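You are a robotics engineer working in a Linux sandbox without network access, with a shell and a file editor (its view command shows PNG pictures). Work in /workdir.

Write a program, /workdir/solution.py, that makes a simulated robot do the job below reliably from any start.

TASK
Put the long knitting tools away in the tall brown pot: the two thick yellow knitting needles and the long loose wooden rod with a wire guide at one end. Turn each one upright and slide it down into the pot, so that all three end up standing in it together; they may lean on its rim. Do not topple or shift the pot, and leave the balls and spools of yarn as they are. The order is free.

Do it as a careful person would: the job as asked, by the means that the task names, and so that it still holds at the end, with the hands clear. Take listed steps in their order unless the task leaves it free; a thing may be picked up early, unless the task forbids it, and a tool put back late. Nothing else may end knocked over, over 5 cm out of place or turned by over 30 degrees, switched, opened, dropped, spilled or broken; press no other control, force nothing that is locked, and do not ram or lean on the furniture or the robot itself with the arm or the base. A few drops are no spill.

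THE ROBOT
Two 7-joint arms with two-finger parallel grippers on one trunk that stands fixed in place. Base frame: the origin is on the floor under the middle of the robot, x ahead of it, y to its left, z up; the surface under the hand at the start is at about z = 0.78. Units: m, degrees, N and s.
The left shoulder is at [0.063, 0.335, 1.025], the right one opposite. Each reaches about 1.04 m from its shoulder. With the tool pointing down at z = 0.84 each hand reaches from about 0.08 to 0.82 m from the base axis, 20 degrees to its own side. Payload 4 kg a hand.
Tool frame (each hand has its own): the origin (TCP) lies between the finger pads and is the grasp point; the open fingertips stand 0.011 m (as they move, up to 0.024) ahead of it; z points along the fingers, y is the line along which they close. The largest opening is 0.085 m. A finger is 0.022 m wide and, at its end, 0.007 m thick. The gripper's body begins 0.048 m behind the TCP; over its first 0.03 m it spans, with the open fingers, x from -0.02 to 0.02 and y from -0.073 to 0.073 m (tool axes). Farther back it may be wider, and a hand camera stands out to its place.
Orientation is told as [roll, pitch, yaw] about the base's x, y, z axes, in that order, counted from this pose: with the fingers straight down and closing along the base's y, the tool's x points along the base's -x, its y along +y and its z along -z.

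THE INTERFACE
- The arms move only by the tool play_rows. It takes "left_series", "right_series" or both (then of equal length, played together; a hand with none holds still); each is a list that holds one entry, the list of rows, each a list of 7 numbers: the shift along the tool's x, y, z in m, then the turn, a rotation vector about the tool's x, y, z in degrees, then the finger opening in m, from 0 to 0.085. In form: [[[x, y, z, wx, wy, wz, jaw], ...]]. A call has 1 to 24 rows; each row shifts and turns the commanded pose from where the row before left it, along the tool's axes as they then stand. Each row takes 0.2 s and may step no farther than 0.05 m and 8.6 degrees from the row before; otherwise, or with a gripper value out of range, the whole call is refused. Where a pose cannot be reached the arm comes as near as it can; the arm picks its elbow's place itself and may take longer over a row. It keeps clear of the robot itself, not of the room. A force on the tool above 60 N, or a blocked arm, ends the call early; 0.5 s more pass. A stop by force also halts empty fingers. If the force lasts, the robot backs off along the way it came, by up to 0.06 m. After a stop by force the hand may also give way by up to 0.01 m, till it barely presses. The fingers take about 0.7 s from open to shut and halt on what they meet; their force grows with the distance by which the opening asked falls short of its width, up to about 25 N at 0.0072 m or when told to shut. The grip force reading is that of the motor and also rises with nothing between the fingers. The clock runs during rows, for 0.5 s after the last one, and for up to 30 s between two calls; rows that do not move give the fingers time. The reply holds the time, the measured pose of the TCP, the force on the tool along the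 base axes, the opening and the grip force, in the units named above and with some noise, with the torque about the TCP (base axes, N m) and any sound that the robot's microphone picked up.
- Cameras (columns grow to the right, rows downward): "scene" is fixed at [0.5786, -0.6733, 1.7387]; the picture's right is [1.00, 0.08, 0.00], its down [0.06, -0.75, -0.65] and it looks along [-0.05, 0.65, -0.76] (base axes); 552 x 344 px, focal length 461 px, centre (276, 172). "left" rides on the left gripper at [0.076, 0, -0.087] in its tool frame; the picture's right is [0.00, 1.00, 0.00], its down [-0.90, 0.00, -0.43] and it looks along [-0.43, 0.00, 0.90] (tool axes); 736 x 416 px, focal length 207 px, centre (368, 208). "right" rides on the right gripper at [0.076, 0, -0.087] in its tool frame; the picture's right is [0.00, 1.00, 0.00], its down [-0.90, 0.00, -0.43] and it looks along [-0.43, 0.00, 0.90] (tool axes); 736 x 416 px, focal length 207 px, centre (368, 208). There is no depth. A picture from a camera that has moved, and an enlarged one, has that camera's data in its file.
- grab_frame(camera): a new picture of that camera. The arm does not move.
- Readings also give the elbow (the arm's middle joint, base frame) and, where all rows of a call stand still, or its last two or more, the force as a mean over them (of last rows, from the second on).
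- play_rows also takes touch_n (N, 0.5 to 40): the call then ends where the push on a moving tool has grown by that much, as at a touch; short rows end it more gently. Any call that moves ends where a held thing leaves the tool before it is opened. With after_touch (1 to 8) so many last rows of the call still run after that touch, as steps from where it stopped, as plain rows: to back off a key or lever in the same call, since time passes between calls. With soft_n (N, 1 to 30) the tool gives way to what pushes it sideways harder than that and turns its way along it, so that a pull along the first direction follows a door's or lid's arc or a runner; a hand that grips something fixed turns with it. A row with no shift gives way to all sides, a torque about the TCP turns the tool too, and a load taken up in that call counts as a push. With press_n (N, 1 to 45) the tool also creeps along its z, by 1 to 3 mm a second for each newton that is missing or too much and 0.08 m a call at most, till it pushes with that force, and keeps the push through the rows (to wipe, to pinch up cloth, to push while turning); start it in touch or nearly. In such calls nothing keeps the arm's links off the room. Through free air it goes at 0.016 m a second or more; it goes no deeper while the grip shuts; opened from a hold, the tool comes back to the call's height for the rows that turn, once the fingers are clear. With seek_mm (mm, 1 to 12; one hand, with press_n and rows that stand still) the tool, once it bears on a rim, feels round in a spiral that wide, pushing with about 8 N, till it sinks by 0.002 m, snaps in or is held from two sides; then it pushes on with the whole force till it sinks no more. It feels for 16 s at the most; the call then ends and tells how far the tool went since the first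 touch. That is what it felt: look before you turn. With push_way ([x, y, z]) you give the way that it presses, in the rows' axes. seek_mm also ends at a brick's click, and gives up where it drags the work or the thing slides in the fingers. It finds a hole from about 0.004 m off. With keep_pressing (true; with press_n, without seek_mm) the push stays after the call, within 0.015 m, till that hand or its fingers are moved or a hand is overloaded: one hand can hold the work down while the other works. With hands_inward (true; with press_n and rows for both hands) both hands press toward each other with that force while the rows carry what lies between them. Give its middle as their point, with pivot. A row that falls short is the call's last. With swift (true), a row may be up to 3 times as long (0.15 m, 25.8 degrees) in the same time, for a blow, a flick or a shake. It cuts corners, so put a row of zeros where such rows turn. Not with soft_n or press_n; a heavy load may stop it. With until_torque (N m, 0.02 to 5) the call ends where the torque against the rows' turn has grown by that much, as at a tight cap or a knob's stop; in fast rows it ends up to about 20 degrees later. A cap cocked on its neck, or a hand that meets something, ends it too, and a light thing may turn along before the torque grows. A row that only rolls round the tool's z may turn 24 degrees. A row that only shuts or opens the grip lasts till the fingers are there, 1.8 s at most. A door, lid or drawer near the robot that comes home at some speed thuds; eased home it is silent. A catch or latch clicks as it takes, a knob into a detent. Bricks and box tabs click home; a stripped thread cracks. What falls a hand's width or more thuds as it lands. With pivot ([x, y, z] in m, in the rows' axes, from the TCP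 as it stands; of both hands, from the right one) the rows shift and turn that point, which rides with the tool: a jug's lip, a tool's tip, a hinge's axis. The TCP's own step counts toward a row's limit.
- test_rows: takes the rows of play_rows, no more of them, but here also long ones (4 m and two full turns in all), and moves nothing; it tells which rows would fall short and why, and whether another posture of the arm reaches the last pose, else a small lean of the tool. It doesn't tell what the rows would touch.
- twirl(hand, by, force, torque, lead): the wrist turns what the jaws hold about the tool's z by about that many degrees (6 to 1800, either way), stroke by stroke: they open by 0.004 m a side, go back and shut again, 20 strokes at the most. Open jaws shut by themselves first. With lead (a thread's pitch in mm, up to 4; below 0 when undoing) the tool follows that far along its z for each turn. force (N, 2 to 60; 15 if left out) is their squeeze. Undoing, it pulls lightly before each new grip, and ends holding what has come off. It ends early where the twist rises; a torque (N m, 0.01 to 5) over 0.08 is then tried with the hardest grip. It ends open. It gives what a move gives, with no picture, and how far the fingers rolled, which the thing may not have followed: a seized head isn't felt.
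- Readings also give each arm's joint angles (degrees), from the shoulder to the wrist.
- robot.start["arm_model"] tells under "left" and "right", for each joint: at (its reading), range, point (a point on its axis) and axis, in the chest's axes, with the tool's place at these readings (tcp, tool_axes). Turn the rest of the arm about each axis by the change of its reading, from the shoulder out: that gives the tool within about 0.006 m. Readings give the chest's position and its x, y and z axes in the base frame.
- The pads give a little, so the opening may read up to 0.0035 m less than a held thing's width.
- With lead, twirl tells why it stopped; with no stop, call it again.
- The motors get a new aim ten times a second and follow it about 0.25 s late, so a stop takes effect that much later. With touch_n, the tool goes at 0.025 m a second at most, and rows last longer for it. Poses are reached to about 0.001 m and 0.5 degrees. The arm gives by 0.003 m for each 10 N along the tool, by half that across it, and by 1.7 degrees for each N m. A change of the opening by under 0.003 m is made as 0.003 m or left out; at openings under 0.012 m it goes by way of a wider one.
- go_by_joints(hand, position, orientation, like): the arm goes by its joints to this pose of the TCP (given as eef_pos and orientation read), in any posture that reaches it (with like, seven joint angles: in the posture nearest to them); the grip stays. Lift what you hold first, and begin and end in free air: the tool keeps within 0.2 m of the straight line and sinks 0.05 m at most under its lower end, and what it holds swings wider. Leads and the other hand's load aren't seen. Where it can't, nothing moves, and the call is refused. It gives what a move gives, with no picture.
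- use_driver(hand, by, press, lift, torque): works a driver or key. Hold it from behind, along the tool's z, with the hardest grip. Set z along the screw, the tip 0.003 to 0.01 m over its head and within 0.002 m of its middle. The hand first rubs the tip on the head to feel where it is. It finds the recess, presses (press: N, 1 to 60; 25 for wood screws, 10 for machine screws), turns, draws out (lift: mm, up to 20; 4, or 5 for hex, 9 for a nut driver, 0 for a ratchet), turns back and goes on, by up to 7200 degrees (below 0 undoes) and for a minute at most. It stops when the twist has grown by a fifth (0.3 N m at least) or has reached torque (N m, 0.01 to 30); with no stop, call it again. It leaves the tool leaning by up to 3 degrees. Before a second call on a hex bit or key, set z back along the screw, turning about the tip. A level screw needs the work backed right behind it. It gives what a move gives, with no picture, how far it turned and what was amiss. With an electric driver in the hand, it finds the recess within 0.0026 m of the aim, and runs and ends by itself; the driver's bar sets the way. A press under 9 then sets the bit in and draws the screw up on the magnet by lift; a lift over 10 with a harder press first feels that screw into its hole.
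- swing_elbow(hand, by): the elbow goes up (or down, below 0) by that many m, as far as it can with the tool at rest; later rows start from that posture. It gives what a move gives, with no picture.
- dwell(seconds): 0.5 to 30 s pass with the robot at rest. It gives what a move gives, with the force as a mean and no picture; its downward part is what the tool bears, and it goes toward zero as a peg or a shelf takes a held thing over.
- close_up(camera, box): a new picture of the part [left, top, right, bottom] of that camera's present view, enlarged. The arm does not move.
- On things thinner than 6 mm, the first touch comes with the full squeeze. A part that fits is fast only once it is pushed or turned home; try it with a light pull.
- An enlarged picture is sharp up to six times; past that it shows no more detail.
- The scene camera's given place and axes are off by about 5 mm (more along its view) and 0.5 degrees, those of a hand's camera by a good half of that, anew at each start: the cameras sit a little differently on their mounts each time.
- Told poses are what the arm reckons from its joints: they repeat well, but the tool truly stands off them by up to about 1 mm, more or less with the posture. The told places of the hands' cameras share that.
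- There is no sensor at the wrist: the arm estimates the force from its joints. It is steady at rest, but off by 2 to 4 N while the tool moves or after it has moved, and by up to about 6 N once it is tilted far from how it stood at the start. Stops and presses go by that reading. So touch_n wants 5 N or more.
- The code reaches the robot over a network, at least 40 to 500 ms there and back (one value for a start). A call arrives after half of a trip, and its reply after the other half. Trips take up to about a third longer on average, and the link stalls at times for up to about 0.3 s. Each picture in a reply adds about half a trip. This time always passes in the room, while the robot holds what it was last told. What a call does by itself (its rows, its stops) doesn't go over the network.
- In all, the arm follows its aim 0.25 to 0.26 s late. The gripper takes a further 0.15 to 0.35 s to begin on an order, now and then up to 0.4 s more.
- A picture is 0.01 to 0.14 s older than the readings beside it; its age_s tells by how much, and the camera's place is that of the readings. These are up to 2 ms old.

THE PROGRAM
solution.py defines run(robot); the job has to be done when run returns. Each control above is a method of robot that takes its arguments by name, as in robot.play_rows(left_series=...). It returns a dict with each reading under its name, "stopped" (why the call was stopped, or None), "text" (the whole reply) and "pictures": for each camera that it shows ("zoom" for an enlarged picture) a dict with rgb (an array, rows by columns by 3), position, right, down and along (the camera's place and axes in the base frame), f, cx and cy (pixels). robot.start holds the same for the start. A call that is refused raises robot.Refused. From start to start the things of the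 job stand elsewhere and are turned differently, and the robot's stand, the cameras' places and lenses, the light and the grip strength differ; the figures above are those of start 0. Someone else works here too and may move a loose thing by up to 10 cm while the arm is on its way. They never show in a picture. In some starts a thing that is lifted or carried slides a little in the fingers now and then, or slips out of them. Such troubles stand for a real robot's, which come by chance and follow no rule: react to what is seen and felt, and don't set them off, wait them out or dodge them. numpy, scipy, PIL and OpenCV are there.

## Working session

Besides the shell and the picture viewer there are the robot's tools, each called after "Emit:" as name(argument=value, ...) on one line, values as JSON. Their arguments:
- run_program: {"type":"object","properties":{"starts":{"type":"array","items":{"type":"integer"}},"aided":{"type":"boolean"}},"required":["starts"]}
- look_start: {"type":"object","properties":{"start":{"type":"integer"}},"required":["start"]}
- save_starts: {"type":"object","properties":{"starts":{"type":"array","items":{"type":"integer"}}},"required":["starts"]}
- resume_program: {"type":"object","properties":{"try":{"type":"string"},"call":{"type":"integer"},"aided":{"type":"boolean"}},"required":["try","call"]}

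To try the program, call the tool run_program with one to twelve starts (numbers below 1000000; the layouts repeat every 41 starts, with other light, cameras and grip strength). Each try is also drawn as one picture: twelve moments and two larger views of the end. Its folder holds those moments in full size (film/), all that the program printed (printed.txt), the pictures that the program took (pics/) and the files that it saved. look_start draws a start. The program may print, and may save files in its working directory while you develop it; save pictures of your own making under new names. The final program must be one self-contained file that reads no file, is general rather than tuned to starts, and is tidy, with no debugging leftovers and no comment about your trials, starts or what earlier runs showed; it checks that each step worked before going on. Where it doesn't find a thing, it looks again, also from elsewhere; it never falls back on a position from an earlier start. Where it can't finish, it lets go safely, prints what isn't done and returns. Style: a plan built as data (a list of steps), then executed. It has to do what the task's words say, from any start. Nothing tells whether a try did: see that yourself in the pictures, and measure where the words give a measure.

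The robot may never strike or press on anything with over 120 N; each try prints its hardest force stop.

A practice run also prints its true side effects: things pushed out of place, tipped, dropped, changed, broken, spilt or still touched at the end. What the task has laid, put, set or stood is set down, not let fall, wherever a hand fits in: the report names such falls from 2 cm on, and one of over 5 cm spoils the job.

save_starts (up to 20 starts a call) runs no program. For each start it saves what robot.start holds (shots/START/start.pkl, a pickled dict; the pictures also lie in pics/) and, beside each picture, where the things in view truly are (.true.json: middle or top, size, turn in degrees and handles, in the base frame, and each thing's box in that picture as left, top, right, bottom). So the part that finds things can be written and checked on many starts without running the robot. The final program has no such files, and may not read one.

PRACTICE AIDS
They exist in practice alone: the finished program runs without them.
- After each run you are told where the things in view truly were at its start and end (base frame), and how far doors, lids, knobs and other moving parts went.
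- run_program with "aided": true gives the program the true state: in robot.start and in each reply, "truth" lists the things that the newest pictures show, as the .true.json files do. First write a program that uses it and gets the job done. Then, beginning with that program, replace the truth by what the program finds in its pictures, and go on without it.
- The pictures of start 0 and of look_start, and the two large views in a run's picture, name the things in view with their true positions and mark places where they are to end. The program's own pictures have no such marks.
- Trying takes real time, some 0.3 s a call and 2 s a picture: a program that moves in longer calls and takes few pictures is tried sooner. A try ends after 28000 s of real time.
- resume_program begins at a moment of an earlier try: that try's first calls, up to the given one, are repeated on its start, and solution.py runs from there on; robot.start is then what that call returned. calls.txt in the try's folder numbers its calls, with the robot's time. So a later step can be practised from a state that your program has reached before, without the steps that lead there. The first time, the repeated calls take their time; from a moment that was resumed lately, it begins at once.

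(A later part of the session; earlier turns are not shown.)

```bash
cd /workdir; cat src/d_view.py src/e_find.py
```

```text
# ---------------------------------------------------------------- pictures

class View:
    """A picture with its camera. `mount` is the correction that all pictures of that camera share."""
    COARSE = 4

    def __init__(self, picture, camera, mount, body):
        self.rgb = np.asarray(picture["rgb"])
        self.camera, self.mount = camera, mount
        self.f, self.centre = picture["f"], np.array([picture["cx"], picture["cy"]]) - 0.5
        self.told_position = np.array(picture["position"])
        self.told_axes = Rotation.from_matrix(np.array([picture[k] for k in ("right", "down", "along")]).T).as_matrix()
        self.size = np.array(self.rgb.shape[1::-1])
        self.logs = np.log(self.rgb.astype(np.float32) + 14)
        self.robot_range = self._range_to(body)
        self.pot = None

    def _range_to(self, spheres):
        """How far each (coarse) pixel looks before it meets the robot."""
        columns, rows = (np.arange(self.COARSE / 2, n + self.COARSE / 2, self.COARSE) for n in self.size)
        rays = self.rays(np.stack(np.meshgrid(columns, rows), -1)) @ self.told_axes.T
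        return range_to_spheres(self.told_position, rays, spheres)

    def pose(self, mount=None):
        mount = self.mount if mount is None else mount
        return (self.told_position + self.told_axes @ mount[:3],
                self.told_axes @ Rotation.from_rotvec(mount[3:]).as_matrix())

    @property
    def position(self):
        return self.pose()[0]

    def rays(self, pixels):
        """Directions in the camera's own axes."""
        return unit(np.concatenate([(pixels - self.centre) / self.f, np.ones_like(pixels[..., :1])], -1))

    def project(self, points):
        position, axes = self.pose()
        local = (points - position) @ axes
        return self.centre + self.f * local[..., :2] / np.maximum(local[..., 2:], 1e-4)

    def sees(self, points):
        pixels = self.project(points)
        inside = np.all((pixels > 1) & (pixels < self.size - 2), -1)
        cell = (np.clip(pixels, 0, self.size - 1) // self.COARSE).astype(int)
        free = inside & (self.robot_range[cell[..., 1], cell[..., 0]] > norm(points - self.position))
        return free if self.pot is None else free & ~self._behind_pot(points)

    def _behind_pot(self, points):
        eye, sight = self.position, points - self.position
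        square = np.sum(level(sight) ** 2, -1) + 1e-9
        nearest = sight @ level(self.pot - eye) / square
        chord = nearest ** 2 - (norm(level(self.pot - eye)) ** 2 - POT_OUTER ** 2) / square
        enter, leave = (nearest + side * np.sqrt(np.abs(chord)) for side in (-1, 1))
        walled = [(share > 0) & (share < 1) & (eye[2] + share * sight[..., 2] < POT_RIM - 0.002) for share in (enter, leave)]
        return (chord > 0) & (walled[0] | walled[1] | (enter < 1) & (leave > 1) & (points[..., 2] < POT_RIM - 0.05))

    def sample(self, image, points):
        """The image's values at a two-dimensional array of points."""
        pixels = np.clip(self.project(points), -10, 5000).astype(np.float32)
        return cv2.remap(image, pixels, None, cv2.INTER_LINEAR, borderMode=cv2.BORDER_REPLICATE)


def range_to_spheres(origin, rays, spheres):
    """The distance along each ray to the first sphere; spheres that touch the origin do not count."""
    offsets = (spheres[:, :3] - origin).astype(np.float32)
    beyond = norm(offsets) > spheres[:, 3] + 0.012
    offsets, radii = offsets[beyond], spheres[beyond, 3].astype(np.float32) + 0.002
    along = rays.astype(np.float32) @ offsets.T
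    hit = (along > 0) & (along ** 2 > norm(offsets) ** 2 - radii ** 2)
    return np.where(hit, along - radii, np.inf).min(-1)


def in_camera(points, mount):
    """Where points of the tool frame fall in that hand's picture, as slopes from its axis."""
    axes = turn((0, 1, 0), -CAMERA_PITCH) @ turn(UP, 90)
    local = (points - CAMERA_PLACE - axes @ mount[:3]) @ axes @ Rotation.from_rotvec(mount[3:]).as_matrix()
    return local[..., :2] / local[..., 2:]


class Calibration:
    """Finds how the hand cameras sit on their mounts, from the open fingertips and from what pictures share."""
    SPREAD = np.array([0.003, 0.003, 0.006] + [np.radians(0.4)] * 3)
    PAD_OUTLINE = np.array([(10.5, 48.2, 10), (10.5, 42.2, 10), (-10.5, 42.2, 10), (-10.5, 42.2, -10)]) / 1000

    def __init__(self):
        self.mounts = {hand: np.zeros(6) for hand in HANDS}
        self.known, self.pairs = [], []

    def add(self, view):
        free = cv2.erode(np.isinf(view.robot_range).astype(np.uint8), np.ones((5, 5), np.uint8))
        free = cv2.resize(free, tuple(view.size), interpolation=cv2.INTER_NEAREST)
        finder = cv2.SIFT_create(1500, contrastThreshold=0.02, enable_precise_upscale=True)
        spots, marks = finder.detectAndCompute(cv2.cvtColor(view.rgb, cv2.COLOR_RGB2GRAY), free)
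        if len(spots) < 20:
            return
        rays = view.rays(np.array([spot.pt for spot in spots]))
        for other, other_rays, other_marks in self.known:
            if norm(view.position - other.position) < 0.04:
                continue
            matches = np.array([(a.queryIdx, a.trainIdx) for a, b in cv2.BFMatcher().knnMatch(marks, other_marks, 2)
                                if a.distance < 0.75 * b.distance], int).reshape(-1, 2)
            pair = (view, rays[matches[:, 0]], other, other_rays[matches[:, 1]])
            fitting = np.flatnonzero(np.abs(self._misses(pair, self.mounts)) < 0.035)
            if len(fitting) >= 12:
                chosen = np.random.default_rng(0).permutation(fitting)[:60]
                self.pairs.append((view, pair[1][chosen], other, pair[3][chosen]))
        self.known.append((view, rays, marks))

    @staticmethod
    def _misses(pair, mounts):
        """The angles by which matched rays miss each other."""
        view, rays, other, other_rays = pair
        (p0, a0), (p1, a1) = view.pose(mounts[view.camera]), other.pose(mounts[other.camera])
        n0, n1 = np.cross(p1 - p0, rays @ a0.T), np.cross(p1 - p0, other_rays @ a1.T)
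        return np.sum(n0 * (other_rays @ a1.T), 1) / np.sqrt(norm(n0) ** 2 + norm(n1) ** 2 + 1e-12)

    def _fingertips(self):
        """For each finger: its hand, its outline, and where the middle of that lies in the mean picture."""
        shifts = sheet((0, 0), (1, 0), (0, 1), 14, 14, 0.25).reshape(-1, 1, 2)
        for hand, side in itertools.product(HANDS, (-1, 1)):
            views = [view for view, _, _ in self.known if view.camera == hand]
            if not views:
                continue
            grey = np.mean([view.rgb.mean(-1) for view in views], 0).astype(np.float32)
            outline = self.PAD_OUTLINE * (1, side, 1)
            corners = in_camera(outline, self.mounts[hand]) * views[0].f + views[0].centre
            points = np.linspace(corners[:-1], corners[1:], 12, axis=1)[:, 2:-2].reshape(-1, 2)
            outward = np.repeat(side * unit(np.diff(corners, axis=0))[:, ::-1] * (-1, 1), 8, 0)
            outer, inner = (cv2.remap(grey, np.float32(points + shifts + s * outward), None, cv2.INTER_CUBIC) for s in (1, -1))
            shift = shifts[np.argmax(np.tanh((outer - inner) / 60).sum(1)), 0]
            yield hand, outline, (corners.mean(0) + shift - views[0].centre) / views[0].f

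    def solve(self):
        """Fits the mounts; matches that disagree count less and less, the fingertips always in full."""
        def misses(x):
            mounts = dict(zip(HANDS, x.reshape(2, 6) * self.SPREAD))
            matched = np.concatenate([np.zeros(0)] + [self._misses(pair, mounts) / 0.003 for pair in self.pairs])
            fingers = [(in_camera(outline, mounts[hand]).mean(0) - seen) / (0.0005, 0.002)
                       for hand, outline, seen in fingertips]
            return np.concatenate([x, 1.5 * matched / (1 + matched ** 2) ** softness, *fingers])

        x = np.concatenate([self.mounts[hand] / self.SPREAD for hand in HANDS])
        for softness in (0.25, 0.42):
            fingertips = list(self._fingertips())
            x = least_squares(misses, x, max_nfev=20).x
            for hand, mount in zip(HANDS, x.reshape(2, 6) * self.SPREAD):
                self.mounts[hand][:] = mount

# ---------------------------------------------------------------- finding the long tools

def best_run(values):
    """The slice with the largest sum."""
    total = np.concatenate([[0], np.cumsum(values)])
    end = int(np.argmax(total - np.minimum.accumulate(total)))
    return slice(int(np.argmin(total[:end + 1])), end)


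def steady_solution(rows, misses):
    """The x near 0 for which rows @ x is near the misses, with little regard for the rows that disagree."""
    weights = np.ones(len(rows))
    for _ in range(8):
        x = np.linalg.solve(rows.T * weights @ rows + np.eye(rows.shape[1]), rows.T * weights @ misses)
        weights = 1 / (1 + (rows @ x - misses) ** 2)
    return x


def hue_fit(look, logs):
    """1 for colours that a tool can have, fading to 0 for others."""
    hues = np.float32(look.hues)
    return np.clip(1 + (logs @ hues[:, :3].T - hues[:, 3]).min(-1) / 0.18, 0, 1)


def ridge_points(image, usable):
    """Middles of bright lines some four pixels wide: places, normal angles and weights."""
    image = cv2.GaussianBlur(image, (0, 0), 0.9)
    soft = cv2.GaussianBlur(image, (0, 0), 1.5)
    xx, yy, xy = (cv2.Sobel(soft, -1, *order) for order in ((2, 0), (0, 2), (1, 1)))
    xx_wide, yy_wide, xy_wide = (cv2.GaussianBlur(part, (0, 0), 0.8) for part in (xx, yy, xy))
    angle = 0.5 * np.arctan2(-2 * xy_wide, yy_wide - xx_wide)
    bend = np.hypot(xx - yy, 2 * xy) - xx - yy
    grid = np.indices(image.shape, np.float32)[::-1].transpose(1, 2, 0)
    normal = np.stack([np.cos(angle), np.sin(angle)], -1)

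    def beside(source, distance):
        return np.maximum(*(cv2.remap(source, grid + s * distance * normal, None, cv2.INTER_LINEAR) for s in (-1, 1)))

    contrast = image - beside(image, 4.0)
    chosen = usable & (contrast > 0.2) & (bend >= beside(bend, 1.0))
    return grid[chosen], angle[chosen], np.minimum(contrast[chosen], 1)


def straight_runs(places, angles, weights, shortest, count):
    """The strongest straight stretches among ridge points, as pairs of end points."""
    bins = (np.round(np.degrees(angles) * 2).astype(int)[:, None] + np.arange(-14, 15)) % 360
    theta = np.radians(bins / 2)
    cells = bins * 4000 + np.round(places[:, :1] * np.cos(theta) + places[:, 1:] * np.sin(theta)).astype(int) + 2000
    keys, cells = np.unique(cells, return_inverse=True)
    cells, weights, runs = cells.reshape(bins.shape), weights.copy(), []
    for _ in range(count if len(places) else 0):
        votes = np.bincount(cells.ravel(), np.repeat(weights, bins.shape[1]))
        key = keys[np.argmax(np.convolve(votes, (0.6, 1, 0.6), "same"))]
        normal = heading(key // 4000 / 2)[:2]
        along = np.array([-normal[1], normal[0]])
        near = np.flatnonzero((np.abs(places @ normal - (key % 4000 - 2000)) < 1.3) & (weights > 0)
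                              & (np.abs(np.sin(angles - np.radians(key // 4000 / 2))) < 0.25))
        if len(near) < 5:
            break
        steps = np.round(places[near] @ along).astype(int)
        steps -= steps.min()
        run = best_run(np.minimum(np.bincount(steps, weights[near]), 1.5) - 0.2)
        members = places[near[(steps >= run.start) & (steps < run.stop)]]
        weights[near] = 0
        if run.stop - run.start > shortest:
            middle = members.mean(0)
            direction = np.linalg.svd(members - middle, full_matrices=False)[2][0]
            spread = (members - middle) @ direction
            runs.append(middle + np.outer([spread.min(), spread.max()], direction))
    return runs


def lines_on(view, kind, plane, count=8):
    """Lines that look like this kind of tool, as they fall on a plane (centre, two axes, two half sizes)."""
    grid, look = sheet(*plane, 0.55 * kind.radius), kind.look(plane[2])
    usable = cv2.erode(view.sees(grid).astype(np.uint8), np.ones((5, 5), np.uint8)) > 0
    logs, step_u, step_v = view.sample(view.logs, grid), grid[0, 1] - grid[0, 0], grid[1, 0] - grid[0, 0]
    usable &= hue_fit(look, cv2.blur(logs, (3, 3))) > 0.3
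    return [grid[0, 0] + run[:, :1] * step_u + run[:, 1:] * step_v for tint in np.float32(look.tints)
            for run in straight_runs(*ridge_points(logs @ tint, usable), 0.05 / norm(step_u), count)]


def crossed(view, line, other_view, other_line):
    """The stretch in space that two cameras' lines have in common, or None."""
    sights = [(v.position, unit(ends - v.position)) for v, ends in ((view, line), (other_view, other_line))]
    normals = np.array([unit(np.cross(*rays)) for _, rays in sights])
    axis = np.cross(*normals)
    if norm(axis) < 0.12:
        return None
    spans = []
    for (eye, rays), (other_eye, _), normal in zip(sights, sights[::-1], normals[::-1]):
        ranges = (other_eye - eye) @ normal / (rays @ normal)
        if ranges.min() < 0.05:
            return None
        spans.append(eye + ranges[:, None] * rays)
    ends, axis = np.vstack(spans), unit(axis)
    along = ends @ axis
    shared = min(along[:2].max(), along[2:].max()) - max(along[:2].min(), along[2:].min())
    return ends[np.argsort(along)[1:3]] if shared > 0.04 else None


def contrasts(view, kind, points, axis, offsets=(0.0,), wider=0.0):
    """How much a line stands out from both its sides, at points along it and at offsets across it."""
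    look, sight = kind.look(axis), points - view.position
    across = unit(np.cross(axis, sight))[:, None]
    grid = points[:, None] + across * np.asarray(offsets)[:, None]
    side = across * (kind.radius + wider + 0.001 + 1.8 * norm(sight) / view.f)[:, None, None]
    left, core_a, core_b, right = (cv2.blur(view.sample(view.logs, grid + shift), (1, 3))
                                   for shift in (-side, -0.4 * kind.radius * across, 0.4 * kind.radius * across, side))
    core, tints = (core_a + core_b) / 2, np.float32(look.tints).T
    return np.minimum((core - left) @ tints, (core - right) @ tints).max(-1) * hue_fit(look, core)


def apart_from(view, points, radius, others):
    """Which points do not run into other tools in this picture."""
    rays, apart = unit(points - view.position), np.ones(len(points), bool)
    for stick in others:
        spots = between(stick.foot, stick.top, 0.003) - view.position
        angles = np.sqrt(np.clip(2 - 2 * rays @ unit(spots).T, 0, None))
        apart &= (angles - (radius + stick.kind.radius) / norm(spots)).min(1) > 1.5 / view.f
    return apart


def evidence(views, kind, points, others=(), wider=0.0):
    """For points on a line: how much the pictures show a tool there, and how well they can tell (both 0 to 1)."""
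    total, count = np.zeros(len(points)), np.zeros(len(points))
    for view in views:
        seen = view.sees(points)
        if seen.any():
            seen &= apart_from(view, points, kind.radius, others)
            shown = contrasts(view, kind, points, unit(points[-1] - points[0]), (-0.0015, 0, 0.0015), wider).max(1)
            weight = seen * np.minimum(kind.radius * view.f / norm(points - view.position), 2) ** 2
            total, count = total + weight * np.clip(2 * shown - 0.3, 0, 1), count + weight
    return total / np.maximum(count, 1e-6), np.minimum(count / 3, 1)


def is_gone(views, stick, others):
    """Whether the pictures show that the tool is not at its place."""
    stick = fitted(views, stick, others)
    shown, weight = evidence(views, stick.kind, between(stick.foot, stick.top, 0.003), others)
    return (shown - 0.25) @ weight < -3


def placed(views, stick, others, play):
    """The tool slid along its line to where it is seen best, and a score that is high if it is seen to end there."""
    step, kind, beyond = 0.003, stick.kind, 20
    size, spare = round(kind.length / step) + 1, round(play / step)
    reach = np.arange(size + 2 * (spare + beyond))
    points = stick.middle + np.outer((reach - reach.mean()) * step, stick.axis)
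    shown, weight = evidence(views, kind, points, others, wider=kind.knob - kind.radius)
    gains = np.convolve(((np.minimum(shown / 0.3, 1) - 0.45) * weight)[beyond:-beyond], np.ones(size), "valid")
    first = beyond + np.argmax(gains - 0.025 * np.abs(np.arange(len(gains)) - spare))
    inside, before, after = (np.sum(shown[a:b] * weight[a:b]) / (np.sum(weight[a:b]) + 0.1 * (b - a)) for a, b in (
        (first, first + size), (first - beyond, first - 4), (first + size + 4, first + size + beyond)))
    return Stick(kind, points[first], points[first + size - 1]), inside - 0.7 * max(before, after)


def fitted(views, stick, others=(), reach=0.006, fixed=np.zeros(3)):
    """The tool's line drawn onto the middle of what the pictures show, without a shift in the fixed direction."""
    slack = 0.01 * (np.eye(3) - np.outer(fixed, fixed))
    for _ in range(3):
        shares = np.linspace(0.02, 0.98, 100)
        points, offsets = stick.foot + np.outer(shares, stick.top - stick.foot), np.linspace(-reach, reach, 25)
        rows, misses = [], []
        for view in views:
            seen = (view.sees(points) & apart_from(view, points, stick.kind.radius, others)).reshape(-1, 4).all(1)
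            strips = contrasts(view, stick.kind, points, stick.axis, offsets).reshape(-1, 4, len(offsets)).mean(1)
            for block in np.flatnonzero(seen & (strips.max(1) > 0.25)):
                strip, share = strips[block], shares[4 * block:4 * block + 4].mean()
                peak = best_run(strip - 0.6 * strip.max())
                sight = stick.foot + share * (stick.top - stick.foot) - view.position
                trust = min(strip.max(), 1) / (0.0004 + 0.3 * norm(sight) / view.f)
                across = unit(np.cross(stick.axis, sight)) @ slack
                rows.append(trust * np.concatenate([(1 - share) * across, share * across]))
                misses.append(trust * np.average(offsets[peak], weights=strip[peak] - 0.6 * strip.max()))
        if len(rows) < 4:
            break
        shift = steady_solution(np.array(rows), np.array(misses))
        stick = Stick(stick.kind, stick.foot + slack @ shift[:3], stick.top + slack @ shift[3:])
        reach = max(0.7 * reach, 1.2 * stick.kind.radius)
    return stick


def find_sticks(views, kind, wanted, others, hints, plane_for, settled, play, fixed=np.zeros(3)):
    """Up to `wanted` tools of a kind that several pictures agree on. `settled` turns a line into a tool where one
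    can be, else into None; `play` is how far along its line that tool may still be off."""
    def rated(guess, known):
        stick = settled(fitted(views, guess, known, fixed=fixed))
        stick, score = placed(views, stick, known, min(play, 0.06)) if stick else (guess, 0)
        return stick, score - stick.least

    def fresh(candidates, known):
        return [guess for guess in candidates if not any(stick.runs_along(guess) for stick in known)]

    lines = [(view, line) for view in views for line in lines_on(view, kind, plane_for(view))]
    spans = [crossed(*a, *b) for a, b in itertools.combinations(lines, 2) if a[0] is not b[0]]
    guesses = [Stick(kind, *span) for span in spans if span is not None]
    guesses += [fitted(views, hint, others, 0.012, fixed) for hint in hints]
    guesses = [placed(views, guess, (), play) for guess in map(settled, guesses) if guess]
    shortlist, found = [], []
    for guess, _ in sorted(guesses, key=lambda guess: -guess[1]):
        shortlist += fresh([guess], [*others, *shortlist]) if len(shortlist) < 14 else []
    shortlist = [rated(guess, others)[0] for guess in shortlist]
    while len(found) <= wanted:
        known = [*others, *found]
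        best = sorted(fresh(shortlist, known), key=lambda guess: -placed(views, guess, known, 0.03)[1])[:2]
        stick, excess = max((rated(guess, known) for guess in best), key=lambda pair: pair[1], default=(None, 0))
        if excess <= 0:
            break
        found.append(stick)
    while found:
        excesses = np.zeros(len(found))
        for index, stick in enumerate(found):
            found[index], excesses[index] = rated(stick, [*others, *found[:index], *found[index + 1:]])
        LOG(kind.name, "guesses", len(guesses), "excess", np.round(excesses, 2))  # DEV
        if len(found) <= wanted and excesses.min() > 0:
            break
        del found[excesses.argmin()]
    return found


def point_mark(view, stick, patch):
    """About 1 if the yellow at the needle's top is slim like its point, about 0 if it is wide like its knob."""
    shaft, yellow = np.linspace(stick.top, stick.foot, 60), np.float32(NEEDLE.lying.hues[0][:3])
    colours = view.sample(view.logs, shaft[view.sees(shaft), None])
    share = patch[4:13, 7:24] @ yellow / max(np.percentile(colours @ yellow, 80), 0.3)
    return 1 - 1.5 * np.clip((share - 0.5) / 0.3, 0, 1).mean()


def cap_mark(view, stick, patch):
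    """About 1 if the rod's top has a spot that is bluer than its surroundings and paler than the wood."""
    shaft, patch = np.linspace(stick.top, stick.foot, 60), cv2.blur(patch, (3, 3))
    colours = view.sample(view.logs, shaft[view.sees(shaft), None])
    blue, warmth = patch[..., 2], patch[8, 10:28, 0] - patch[8, 10:28, 2]
    spot = blue[8, 10:28] - np.maximum.reduce([blue[1, 10:28], blue[15, 10:28], blue[8, 20:38]])
    return np.clip(3 * np.minimum(spot, 2 * (np.median(colours[..., 0] - colours[..., 2]) - warmth)).max(), 0, 1)


def top_mark(views, stick):
    """How much the tool's top looks as a top should, from 0 to 1; a half if it is not in view."""
    marks, weights = [0.5], [1e-6]
    for view in views:
        if view.sees(stick.top + np.outer((-0.03, 0, 0.012), stick.axis)).all():
            across = unit(np.cross(stick.axis, stick.top - view.position))
            patch = view.sample(view.logs, sheet(stick.top, stick.axis, across, 0.044, 0.017, 0.002))
            marks.append((cap_mark if stick.kind is ROD else point_mark)(view, stick, patch))
            weights.append((view.f / norm(stick.top - view.position)) ** 2)
    return np.average(marks, weights=weights)


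def footed(views, stick, margin=0.0):
    """The tool, turned round if its foot looks more like a top than its top does, by a margin."""
    LOG("marks", round(top_mark(views, stick), 2), round(top_mark(views, stick.reversed()), 2))  # DEV
    return stick.reversed() if top_mark(views, stick.reversed()) > top_mark(views, stick) + margin else stick


BENCH = ((0.62, 0.0, TABLE + 0.03), heading(0), heading(90), 0.55, 0.6)


def facing(centre, half_width, half_height):
    """For each view, the upright plane through a place that faces its camera."""
    return lambda view: (centre, unit(np.cross(UP, centre - view.position)), UP, half_width, half_height)


def find_lying(views, kind, wanted, others, hints=(), plane=BENCH):
    def settled(stick):
        low, high = sorted((stick.foot[2], stick.top[2]))
        return stick if TABLE - 0.015 < low < CLUTTER and high < POT_RIM + 0.06 and abs(stick.axis[2]) < 0.7 else None

    return find_sticks(views, kind, wanted, others, hints, lambda view: plane, settled, 0.3)


def find_on_bench(views, kind, wanted, others):
    """Lying tools, foot first. Wooden edges look much like the rod, so that has to show its cap."""
    found = [footed(views, stick) for stick in find_lying(views, kind, wanted + 2 * (kind is ROD), others)]
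    return [stick for stick in found if kind is NEEDLE or top_mark(views, stick) > 0.55][:wanted]


def find_standing(views, kind, wanted, others, hints, pot):
    def settled(line):
        if abs(line.axis[2]) < 0.87 or norm(level(line.at_height(POT_RIM) - pot)) > POT_OUTER + 0.005:
            return None
        seen, foot = line.at_height(POT_RIM + 0.06), line.at_height(POT_FLOOR)
        foot -= unit(level(foot - pot)) * lack(POT_INNER, norm(level(foot - pot)))
        return Stick(kind, foot, seen).slid(foot, 0)

    plane_for = facing(pot + (POT_RIM + 0.08) * UP, 0.17, 0.14)
    return find_sticks(views, kind, wanted, others, hints, plane_for, settled, 0.018)


def find_held(views, expected, position, axes, others):
    """The tool in the hand with this pose, or None."""
    def settled(line):
        stick = line.pinched(position, axes).towards(expected.axis)
        stick = stick.slid(position, (position - expected.foot) @ expected.axis)
        return stick if stick.axis @ expected.axis > 0.7 and stick.distance(position) < 0.03 else None

    plane_for = facing(expected.middle, 0.3, 0.25)
    found = find_sticks(views, expected.kind, 1, others, [expected], plane_for, settled, 0.03, axes[:, 1])
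    return found[0] if found else None


# ---------------------------------------------------------------- finding the pot and the things around

def find_pot(views, centre=BENCH[0], half=0.55):
    """The place of the pot's axis, found by its dark mouth with a light rim, or None."""
    step = 0.002
    grid = sheet(level(centre) + POT_RIM * UP, heading(0), heading(90), half, half, step)
    total, count = np.zeros(grid.shape[:2]), np.zeros(grid.shape[:2])
    for view in views:
        logs, seen = cv2.blur(view.sample(view.logs, grid), (2, 2)), view.sees(grid)
        light, brown = logs[..., 1], logs[..., 0] > logs[..., 2]
        for spoke in heading(np.arange(0, 360, 15))[:, :2]:
            inner, outer = (np.round(-r * spoke[::-1] / step).astype(int) for r in (0.035, 0.043))
            both = np.roll(seen, inner, (0, 1)) & np.roll(seen, outer, (0, 1))
            rise = np.roll(light, outer, (0, 1)) - np.roll(light, inner, (0, 1))
            total += both * np.roll(brown, inner, (0, 1)) * np.clip(rise / 0.3, -1, 1)
            count += both
    score = (total / (count + 8))[24:-24, 24:-24]
    LOG("pot score", score.max())  # DEV
    if score.max() < 0.5:
        return None
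    return rim_fitted(views, level(grid[24:-24, 24:-24].reshape(-1, 3)[np.argmax(score)]))


def rim_fitted(views, pot):
    """The pot's place drawn onto the inner edge of its rim."""
    spokes, radii = heading(np.arange(0, 360, 5)), np.linspace(0.033, 0.047, 29)
    rim, slack = pot + POT_RIM * UP, np.array([0.01, 0.01, 0.0005, 0.01])
    for _ in range(3):
        rows, misses = [], []
        for view in views:
            grid = rim + spokes[:, None] * radii[:, None]
            rise = cv2.GaussianBlur(np.gradient(view.sample(view.logs[..., 1], grid), axis=1), (5, 1), 0)
            sight = unit(grid[:, 14] - view.position)
            sharp = np.hypot(sight[:, 2], np.cross(sight, spokes)[:, 2]) * np.abs(sight[:, 2]) ** 0.5
            for i in np.flatnonzero(view.sees(grid).all(1) & (rise.max(1) > 0.012)):
                peak = best_run(rise[i] - 0.6 * rise[i].max())
                trust = sharp[i] / (0.0003 + 0.4 * norm(rim - view.position) / view.f)
                rows.append(trust * slack * (*spokes[i, :2], -(sight[i] @ spokes[i]) / sight[i, 2], 1))
                misses.append(trust * (radii[peak].mean() - 0.039))
        if len(rows) < 20:
            return None
        rim = rim + (slack * steady_solution(np.array(rows), np.array(misses)))[:3]
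    return level(rim)


def stereo_points(first, second, sticks):
    """The surface points that two pictures, taken side by side, agree on, without those of the given tools."""
    if (second.position - first.position) @ first.told_axes[:, 0] < 0:
        first, second = second, first
    base = second.position - first.position
    axes = frame(np.cross(base, first.told_axes[:, 1]), base)
    pixels = np.indices(first.size[::-1])[::-1].transpose(1, 2, 0)
    rays = first.rays(pixels.astype(float))
    rays = rays / rays[..., 2:] @ axes.T
    matcher = cv2.StereoSGBM_create(0, 96, 5, P1=600, P2=2400, disp12MaxDiff=1, uniquenessRatio=12,
                                    speckleWindowSize=120, speckleRange=1)
    shifts = matcher.compute(*(view.sample(view.rgb, view.position + rays) for view in (first, second))) / 16
    points = first.position + rays[shifts > 8] * (first.f * norm(base) / shifts[shifts > 8])[:, None]
    points = points[first.sees(points) & second.sees(points) & (points[:, 2] > TABLE - 0.02)]
    points = points[np.unique(np.round(points / 0.003), axis=0, return_index=True)[1]]
    return points[apart_from(first, points, 0.004, sticks) & apart_from(second, points, 0.004, sticks)]


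def surface_near(views, spot, sticks):
    """The things around a spot as tiny spheres, from three pictures in a row; two pairs have to agree."""
    clouds = [stereo_points(a, b, sticks) for a, b in zip(views, views[1:])]
    clouds = [cloud[norm(cloud - spot) < 0.25] for cloud in clouds]
    kept = [np.zeros((0, 3))]
    for cloud, check, blind in zip(clouds, clouds[::-1], (views[2], views[0])):
        if len(cloud) and len(check):
            confirmed = cKDTree(check).query(cloud)[0] < 0.008
            kept.append(cloud[confirmed | (~blind.sees(cloud) & (cloud[:, 2] < CLUTTER))])
    points = np.vstack(kept)
    return np.pad(points[points[:, 2] > TABLE + 0.022], ((0, 0), (0, 1)))
```

```bash
cd /workdir; cat src/f_body.py src/g_plan.py src/z_dev.py
```

```text
# ---------------------------------------------------------------- moving and looking

class Body:
    """The robot, with what it knows of its own state and of the things around it."""

    def __init__(self, robot):
        self.robot, self.now = robot, robot.start
        self.arms = {hand: Arm(robot.start, hand) for hand in HANDS}
        self.jaw = {hand: OPEN for hand in HANDS}
        self.load = {hand: None for hand in HANDS}
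        self.calibration = Calibration()
        self.pot, self.standing, self.reserved = None, [], {hand: [] for hand in HANDS}

    def pose(self, hand):
        turned = Rotation.from_euler("xyz", self.now[hand + "_orientation"], degrees=True).as_matrix()
        return np.array(self.now[hand + "_eef_pos"]), turned @ TOOL_AT_REST

    def joints(self, hand):
        return np.array(self.now[hand + "_joint angles"])

    def width(self, hand):
        return self.now[hand + "_width"]

    def tool_spheres(self, hand):
        spheres, load = hand_spheres(self.width(hand)), self.load[hand]
        return spheres if load is None else np.vstack([spheres, load.spheres(0.012)])

    def arm_spheres(self, hand, tool_spheres):
        arm = self.arms[hand]
        links = arm.spheres(self.joints(hand), tool_spheres)[0, :arm.UPPER + arm.FORE]
        column = [(*(arm.shoulder - drop * UP), 0.058) for drop in (0.07, 0.14, 0.21)]
        return np.vstack([links, column, carried(tool_spheres, *self.pose(hand))])

    def pot_spheres(self):
        wall = (POT_OUTER + POT_INNER) / 2 * heading(np.arange(0, 360, 6))
        return np.array([(*(self.pot + spot + z * UP), 0.002) for spot in wall
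                         for z in between([TABLE], [POT_RIM - 0.002], 0.006)[:, 0]])

    def obstacles(self, hand, floor=CLUTTER, other_arm=True):
        """All that this hand's arm has to keep away from."""
        parts = [[(0.0, 0.0, z, 0.05) for z in np.arange(TABLE, 1.9, 0.03)]]
        if other_arm:
            parts += [self.arm_spheres(other(hand), self.tool_spheres(other(hand))) + (0, 0, 0, 0.02),
                      *self.reserved[other(hand)]]
        if self.pot is not None:
            parts += [self.pot_spheres()] + [stick.spheres(0.004) for stick in self.standing]
        return Obstacles(np.vstack(parts), floor if self.pot is not None else POT_RIM + 0.1)

    def _took(self, hand, reply):
        """Takes in a reply and checks that a held tool is still there."""
        self.now = reply
        load = self.load[hand]
        if load is not None and self.width(hand) < load.kind.radius:
            self.load[hand] = None
            raise Setback(f"the {load.kind.name} slipped out of the {hand} hand")
        return reply["stopped"]

    def play(self, hand, poses, **options):
        """Leads the tool through poses by rows; returns why it was stopped, if it was."""
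        trail = [self.pose(hand), *poses]
        rows = [[*(r0.T @ (p1 - p0)), *Rotation.from_matrix(r0.T @ r1).as_rotvec(degrees=True), self.jaw[hand]]
                for (p0, r0), (p1, r1) in zip(trail, trail[1:])]
        for first in range(0, len(rows), 24):
            series = {hand + "_series": [np.array(rows[first:first + 24]).tolist()]}
            stopped = self._took(hand, self.robot.play_rows(**series, **options))
            if stopped:
                return stopped
        return None

    def move(self, hand, position, axes, step=0.03):
        """A straight move that has to arrive."""
        stopped = self.play(hand, poses_between(self.pose(hand), (position, axes), step))
        if stopped or norm(self.pose(hand)[0] - position) > 0.008:
            raise Setback(f"the {hand} hand did not arrive ({stopped or 'it fell short'})")

    def feel(self, hand, position, axes, step):
        """A straight move that ends at a touch; returns the distance that is left."""
        self.play(hand, poses_between(self.pose(hand), (position, axes), step), touch_n=6)
        return norm(self.pose(hand)[0] - position)

    def grip(self, hand, opening):
        self.jaw[hand] = opening
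        self.play(hand, [self.pose(hand)] * 2)

    def gap_function(self, hand):
        arm, around, tool = self.arms[hand], self.obstacles(hand), self.tool_spheres(hand)
        return lambda q: around.arm_gap(arm, q, tool)

    def travel(self, hand, goals):
        """Goes through free air to the first of these postures that has a clear way; returns its index."""
        arm, gap_of = self.arms[hand], self.gap_function(hand)
        for index, goal in enumerate(goals[:6]):
            way = joint_way(arm, self.joints(hand), goal, gap_of)
            if way is not None:
                for a, b in zip([self.joints(hand), *way], way):
                    pieces = np.linspace(a, b, int(np.abs(b - a).max() / 50) + 2)
                    for begin, end in zip(pieces, pieces[1:]):
                        self._piece(hand, begin, end)
                return index
        raise Setback(f"no clear way for the {hand} arm")

    def _piece(self, hand, begin, end):
        """A straight piece in joint space; one that the robot refuses is made in halves, or by rows if it is short."""
        (position,), (axes,), _, _ = self.arms[hand].forward(end)
        with warnings.catch_warnings(action="ignore"):
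            orientation = Rotation.from_matrix(axes @ TOOL_AT_REST).as_euler("xyz", degrees=True)
        try:
            self._took(hand, self.robot.go_by_joints(hand=hand, position=position.tolist(),
                                                     orientation=orientation.tolist(), like=end.tolist()))
        except self.robot.Refused:
            print("REFUSED", hand, begin, end)  # DEV
            if np.abs(end - begin).max() > 7:
                self._piece(hand, begin, (begin + end) / 2)
                self._piece(hand, (begin + end) / 2, end)
            else:
                self.move(hand, position, axes)
        LOG("joint miss", np.abs(self.joints(hand) - end).max()) if np.abs(self.joints(hand) - end).max() > 6 else 0  # DEV
        if self.now["stopped"] or np.abs(self.joints(hand) - end).max() > 25:
            raise Setback(f"the {hand} arm did not arrive ({self.now['stopped'] or 'it took another posture'})")

    def view_of(self, picture, hand):
        body = np.vstack([self.arm_spheres(h, hand_spheres(self.width(h))) for h in HANDS])
        view = View(picture, hand, self.calibration.mounts[hand], body)
        view.pot = self.pot
        RECORD(view, body)  # DEV
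        return view

    def picture(self, hand, targets=None):
        """A new picture; with target points, an enlarged one of the part that shows them."""
        if targets is None:
            return self.view_of(self.robot.grab_frame(camera=hand)["pictures"][hand], hand)
        lens, (position, axes) = self.robot.start["pictures"][hand], self.pose(hand)
        size = np.array(np.shape(lens["rgb"])[1::-1])
        slopes = in_camera((targets - position) @ axes, self.calibration.mounts[hand])
        pixels = np.clip(slopes * lens["f"] + (lens["cx"], lens["cy"]), 0, size)
        half = size / 2 * np.clip(np.max(np.ptp(pixels, axis=0) / size) + 0.03, 0.3, 1)
        middle = np.clip((pixels.min(0) + pixels.max(0)) / 2, half, size - half)
        box = np.round([*(middle - half), *(middle + half)]).astype(int).tolist()
        return self.view_of(self.robot.close_up(camera=hand, box=box)["pictures"]["zoom"], hand)

    def pictures_in_a_row(self, hand, way, targets=None):
        """Three pictures, from the present place and from either side of it; the middle one is taken last."""
        position, axes = self.pose(hand)
        views = []
        for side in (-1, 1, 0):
            self.move(hand, position + side * STEREO * way, axes, step=0.045)
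            self.play(hand, [self.pose(hand)])
            views.append(self.picture(hand, targets))
        return [views[0], views[2], views[1]]

    def aim(self, hand, eyes, targets, costs=0.0, room=0.035):
        """Takes the hand's camera to the handiest of these places from which it sees the target points."""
        arm, now = self.arms[hand], self.joints(hand)
        eyes, centre = np.reshape(eyes, (-1, 3)), np.mean(targets, 0)
        own = hand_spheres(self.width(hand))
        others = self.arm_spheres(other(hand), hand_spheres(self.width(other(hand))))
        poses, fees = [], []
        for eye, cost in zip(eyes, np.broadcast_to(costs, len(eyes))):
            rays = unit(targets - eye)
            hidden = np.mean(range_to_spheres(eye, rays, others) < norm(targets - eye))
            for roll in range(0, 360, 45):
                lens = frame(centre - eye, UP + 0.01 * heading(0)) @ turn(UP, roll) @ turn((0, 1, 0), -10)
                axes = lens @ turn((0, 1, 0), CAMERA_PITCH)
                local = rays @ lens
                shown = ((np.abs(local[:, 0]) < 0.95 * local[:, 2]) & (np.abs(local[:, 1]) < 1.6 * local[:, 2])
                         & np.isinf(range_to_spheres(CAMERA_PLACE, rays @ axes, own)))
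                poses.append((eye - axes @ CAMERA_PLACE, axes))
                fees.append(cost + 5 * (1 - shown.mean() + hidden))
        index, q = arm.postures(*map(np.array, zip(*poses)), now)
        gap = self.gap_function(hand)(q) if len(q) else np.zeros(0)
        usable = gap > room
        if not usable.any():
            raise Setback(f"no place for the {hand} camera")
        index, q, gap = index[usable], q[usable], gap[usable]
        cost = np.array(fees)[index] + arm.strain(q) + norm(q - now) / 200 - 8 * gap
        self.travel(hand, q[np.argsort(cost)][::2])
        self._took(hand, self.robot.dwell(seconds=0.5))


def other(hand):
    return HANDS[hand == "left"]


# ---------------------------------------------------------------- choosing grasps and ways into the pot

@dataclass(eq=False)
class Grasp:
    stick: Stick
    position: np.ndarray
    axes: np.ndarray
    style: tuple  # tilt, side and hold, as held_as takes them
    low: bool  # the fingertips have to come down to the surface
    cost: float
    hand: str = None
    postures: np.ndarray = None  # from which the approach can begin


def held_as(kind, tilt, side, hold, depth):
    """A tool in the hand's frame. The hand tilts towards its foot, with the camera on that side or the other."""
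    axis = -np.array([side * np.cos(np.radians(tilt)), 0, np.sin(np.radians(tilt))])
    top = depth * UP + hold * axis
    return Stick(kind, top - kind.length * axis, top)


def stood(load, axes, foot, towards):
    """The poses, least turned from the given axes, that put the load's foot at a place and point it at another."""
    now, wanted = axes @ load.axis, unit(towards - foot)
    swing = np.cross(now, wanted)
    turns = Rotation.from_rotvec(unit(swing) * np.arctan2(norm(swing), wanted @ now)[..., None]).as_matrix()
    return foot - turns @ axes @ load.foot, turns @ axes


def withdrawn(load, position, axes, distance):
    """The hand's place after backing away from a tool that it has let go."""
    return position - distance * axes @ frame(load.axis, UP)[:, 0]


def upright_ways(body, hand, load):
    """Postures that hold the load upright over the pot and can lower it, as trails of postures with their costs."""
    arm = body.arms[hand]
    axes = frame(UP, heading(np.arange(0, 360, 15))) @ frame(load.axis, UP).T
    hover = body.pot + (POT_RIM + HOVER) * UP - axes @ load.foot
    index, q = arm.postures(hover, axes, body.joints(hand))
    if not len(q):
        return np.zeros((0, 1, 7)), np.zeros(0)
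    hover, axes = hover[index], axes[index]
    bottom = hover - (POT_RIM + HOVER - POT_FLOOR) * UP
    places = [*np.linspace(hover, bottom, 7)[1:], *(withdrawn(load, bottom, axes, d) for d in (0.04, 0.08))]
    trails, smooth = arm.follow(q, [(place, axes) for place in places])
    gap = body.obstacles(hand, TABLE + 0.05, other_arm=False).arm_gap(arm, trails, hand_spheres(0.04)).min(1)
    usable = smooth & (gap > 0.012)
    return trails[usable], (arm.strain(trails).max(1) + 30 * lack(gap, 0.04))[usable]


def grasp_options(stick, things):
    """Grasps on a lying tool that keep the fingers off the things around it."""
    kind, options = stick.kind, []
    lowest, around = min(stick.foot[2], stick.top[2]) - kind.radius, Obstacles(things, 0.0, 0.02)
    floor, tool = lowest if lowest < TABLE + 0.02 else TABLE + 0.01, hand_spheres(kind.opening)
    depths = np.array([0.008, 0.013, FINGERTIP - 0.002 - kind.radius / 2])
    for lying, tilt, side, roll, hold in itertools.product([stick] if kind.guide else [stick, stick.reversed()], TILTS,
                                                           (1, -1), (0, -12, 12, -24, 24, -36, 36), kind.holds):
        load = held_as(kind, tilt, side, hold, 0.0)
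        axes = frame(lying.axis, turn(lying.axis, roll) @ -UP) @ frame(load.axis, UP).T
        places = lying.top - axes @ load.top - np.outer(depths, axes[:, 2])
        spheres = carried(tool, places - np.multiply.outer((0, 0.015, 0.035, 0.06), axes[:, 2])[:, None], axes)
        height, gap = (spheres[0, ..., 2] - tool[:, 3]).min(1) - floor, around.gaps(spheres).min((0, 2))
        costs = 50 * depths + 80 * lack(gap, 0.016) + 80 * lack(height, 0.009)
        best = np.argmin(np.where((height > -0.0005) & (gap > 0.003), costs, np.inf))
        if height[best] > -0.0005 and gap[best] > 0.003:
            cost = (costs[best] + 1.5 * (lying is not stick) - 0.1 * side + abs(roll) / 120
                    + 3 * abs(hold - np.median(kind.holds)) + 3 * lack(-axes[2, 2], 0.6))
            options.append(Grasp(lying, places[best], axes, (tilt, side, hold), best == 2, cost))
    return options


def approach_costs(body, hand, grasps, sidestep):
    """Postures for the start of these grasps' approaches: which grasp each is for, the posture, and its cost."""
    arm, now, tool = body.arms[hand], body.joints(hand), hand_spheres(OPEN)
    ends, axes = np.array([grasp.position for grasp in grasps]), np.array([grasp.axes for grasp in grasps])
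    starts = ends - 0.14 * axes[..., 2]
    lowest = (carried(tool, starts, axes)[..., 2] - tool[:, 3]).min(1) - sidestep * np.abs(axes[:, 2, 1])
    starts += lack(lowest, CLUTTER + 0.04)[:, None] * UP
    index, q = arm.postures(starts, axes, now)
    if not len(q):
        return []
    starts, ends, axes = starts[index], ends[index], axes[index]
    places = [starts + side * sidestep * axes[..., 1] for side in (-1, 0, 1, 0) if sidestep]
    places += [*np.linspace(starts, ends - NEAR * axes[..., 2], 4)[1:], *(ends + z * UP for z in (0, 0.06, 0.12, 0.18))]
    trails, smooth = arm.follow(q, [(place, axes) for place in places])
    gap = body.obstacles(hand, TABLE - 0.05, other_arm=False).arm_gap(arm, trails, tool).min(1)
    costs = arm.strain(trails).max(1) + norm(q - now) / 300 + 40 * lack(gap, 0.04)
    return [(grasps[index[i]], q[i], costs[i]) for i in np.flatnonzero(smooth & (gap > 0.015))]


def best_grasp(body, near_hand, stick, things, failed, sidestep):
    """The handiest grasp on a lying tool from which it can also be stood in the pot, or None.
    `things` are spheres; `sidestep` is the room for pictures that is wanted where the approach begins."""
    things = np.vstack([*things, body.pot_spheres(), *(standing.spheres() for standing in body.standing)])
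    common, found = grasp_options(stick, things), []
    for hand in sorted(HANDS, key=lambda hand: hand != near_hand):
        @functools.cache
        def ahead(tilt, side, hold):
            return upright_ways(body, hand, held_as(stick.kind, tilt, side, hold, 0.013))[1].min(initial=np.inf)

        options = [replace(grasp, hand=hand) for grasp in common if body.arms[hand].may_reach(grasp.position, grasp.axes)]
        for grasp in options:
            grasp.cost += near_hand == other(hand)
            grasp.cost += sum(bad.hand == hand and norm(grasp.position - bad.position) < 0.025 for bad in failed)
        options.sort(key=lambda grasp: grasp.cost)
        for first in range(0, len(options), 40):
            if found and options[first].cost > found[0][2] - 0.3:
                break
            for grasp, q, cost in approach_costs(body, hand, options[first:first + 40], sidestep):
                if not found or grasp.cost + cost < found[0][2] + 0.5:
                    total = grasp.cost + cost + ahead(*grasp.style)
                    found = sorted(found + [(grasp, q, total)] * bool(np.isfinite(total)), key=lambda way: way[2])
    if not found:
        return None
    best = found[0][0]
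    LOG("grasp", best.hand, best.style, "low" * int(best.low), "down", round(-best.axes[2, 2], 2), "own", round(best.cost, 2), "total", round(found[0][2], 2), found[0][1])  # DEV
    best.postures = np.array([q for grasp, q, _ in found if grasp is best])
    return best


def way_in(body, hand, leave_room):
    """Where the held tool's foot is to stand, where it is to pass the mouth, and where it is to lean: from the pot's axis."""
    arm, load, (_, axes) = body.arms[hand], body.load[hand], body.pose(hand)
    kind, forward = load.kind, unit(level(axes[:, 2]))
    spots = sheet((0, 0, 0), heading(0), heading(90), 0.03, 0.03, 0.004).reshape(-1, 3)
    spots = spots[norm(spots) < POT_INNER - kind.knob - 0.008]
    feet, mouths = np.repeat(spots, len(spots), 0) + POT_FLOOR * UP, np.tile(spots, (len(spots), 1)) + POT_RIM * UP
    lines = body.pot + np.linspace(feet, feet + 2.2 * (mouths - feet), 40)
    room = np.min([POT_INNER - norm(level(feet)), POT_INNER - 0.006 - norm(level(mouths)),
                   *(stick.distance(lines).min(0) - stick.kind.radius for stick in body.standing)], 0) - kind.knob
    falls = -unit(level(feet))  # a tool comes to rest on the side opposite its foot
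    apart = np.min([np.ones(len(feet)), *(norm(falls - unit(level(stick.axis))) for stick in body.standing)], 0)
    merit = (np.minimum(room, 0.014) - 0.08 * norm(level(mouths)) - 0.1 * leave_room * feet @ forward
             + 0.3 * np.minimum(apart, 0.7) * norm(level(feet)))
    cells = np.round(np.hstack([feet, mouths]) / 0.012)[np.argsort(-merit)]
    chosen = np.argsort(-merit)[np.sort(np.unique(cells, axis=0, return_index=True)[1])[:40]]

    ring = (POT_INNER - kind.radius - 0.007) * heading(np.arange(0, 360, 20)) + POT_RIM * UP
    line, rest, share = np.array(list(itertools.product(chosen, range(len(ring)), (1, 2)))).T
    feet, mouths, room, merit = feet[line], mouths[line], room[line], merit[line]
    rests = mouths + (ring[rest] - mouths) / share[:, None]
    rises = [feet + s * (mouths - feet) for s in (1.1, 0.9, 0.7, 0.5, 0.3, 0.15, 0.0)]
    poses = [stood(load, axes, body.pot + foot, body.pot + foot + mouths - feet) for foot in rises]
    poses += [stood(load, axes, body.pot + feet, body.pot + mouths + s * (rests - mouths)) for s in (0.35, 0.7, 1.0)]
    load_gap = np.full(len(feet), 0.005)
    if body.standing:
        sticks = Obstacles(np.vstack([stick.spheres(0.003) for stick in body.standing]), 0.0, 0.005)
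        load_gap = np.min([sticks.gaps(carried(load.spheres(0.012), *pose)).min(1) for pose in poses[4:]], 0)
    lean = level(rests - feet)
    merit = (merit + 1.5 * load_gap + 0.25 * np.sum(lean * falls[line], 1)
             + 0.008 * leave_room * np.minimum(unit(lean) @ forward, 0.75))
    poses += [(withdrawn(load, *poses[-1], d), poses[-1][1]) for d in (0.03, 0.06, 0.09)]

    best = np.argsort(-merit)[:300]
    trails, smooth = arm.follow(np.tile(body.joints(hand), (len(best), 1)), [(p[best], r[best]) for p, r in poses])
    gap = body.obstacles(hand, TABLE + 0.03, other_arm=False).arm_gap(arm, trails[:, 3:], hand_spheres(kind.opening)).min(1)
    total = merit[best] + 0.6 * np.minimum(gap, 0.022) - 0.003 * arm.strain(trails).max(1)
    total[~smooth | (gap < 0.004) | (room[best] < 0.001)] = -np.inf
    if np.isinf(total.max()):
        return None
    pick = best[np.argmax(total)]
    LOG("way in", feet[pick], mouths[pick], rests[pick], "room", room[pick], load_gap[pick], gap[np.argmax(total)])  # DEV
    return feet[pick], mouths[pick], rests[pick]




import pickle as _pickle, time as _time, traceback as _tb
np.set_printoptions(precision=4, suppress=True, linewidth=220)
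_D = dict(views=[], t0=_time.process_time(), log=None, job=None)
def LOG(*a):
    if _D['log'] is None: _D['log'] = open('log.txt', 'w')
    print(f"[{len(_D['views'])} cpu {_time.process_time() - _D['t0']:.0f}]", *a, file=_D['log'], flush=True)
def SHOW(s):
    a = s.axis
    return f"<{s.kind.name[:3]} foot {np.round(s.foot, 3)} top {np.round(s.top, 3)} h {np.degrees(np.arctan2(a[1], a[0])):.0f} el {np.degrees(np.arcsin(a[2])):.0f}>"
def RECORD(v, body):
    _D['views'].append(dict(camera=v.camera, body=body, mount=v.mount.copy(), pic=dict(rgb=v.rgb, f=v.f, cx=v.centre[0] + .5, cy=v.centre[1] + .5, position=v.told_position, right=v.told_axes[:, 0], down=v.told_axes[:, 1], along=v.told_axes[:, 2]), now={k: x for k, x in _D['job'].body.now.items() if k != 'pictures'}))
_run, _init, _sinit, _took0 = run, Job.__init__, Setback.__init__, Body._took
def _job_init(self, robot):
    _init(self, robot); _D['job'] = self
    if 'PATCH' in globals(): PATCH(self)
Job.__init__ = _job_init
def _setback_init(self, *a):
    _sinit(self, *a); LOG('SETBACK', *a)
Setback.__init__ = _setback_init
def _took(self, hand, reply):
    if reply['stopped']: LOG('stopped', hand, reply['clock'], reply['stopped'][:150], reply[hand + '_wrist_force'])
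    return _took0(self, hand, reply)
Body._took = _took
def run(robot):
    try: _run(robot)
    except Exception:
        LOG(_tb.format_exc()); raise
    finally:
        LOG('END', _D['job'].body.now['clock'])
        _pickle.dump(dict(views=_D['views'], start={k: x for k, x in robot.start.items() if k != 'pictures'}), open('rec.pkl', 'wb'))
```

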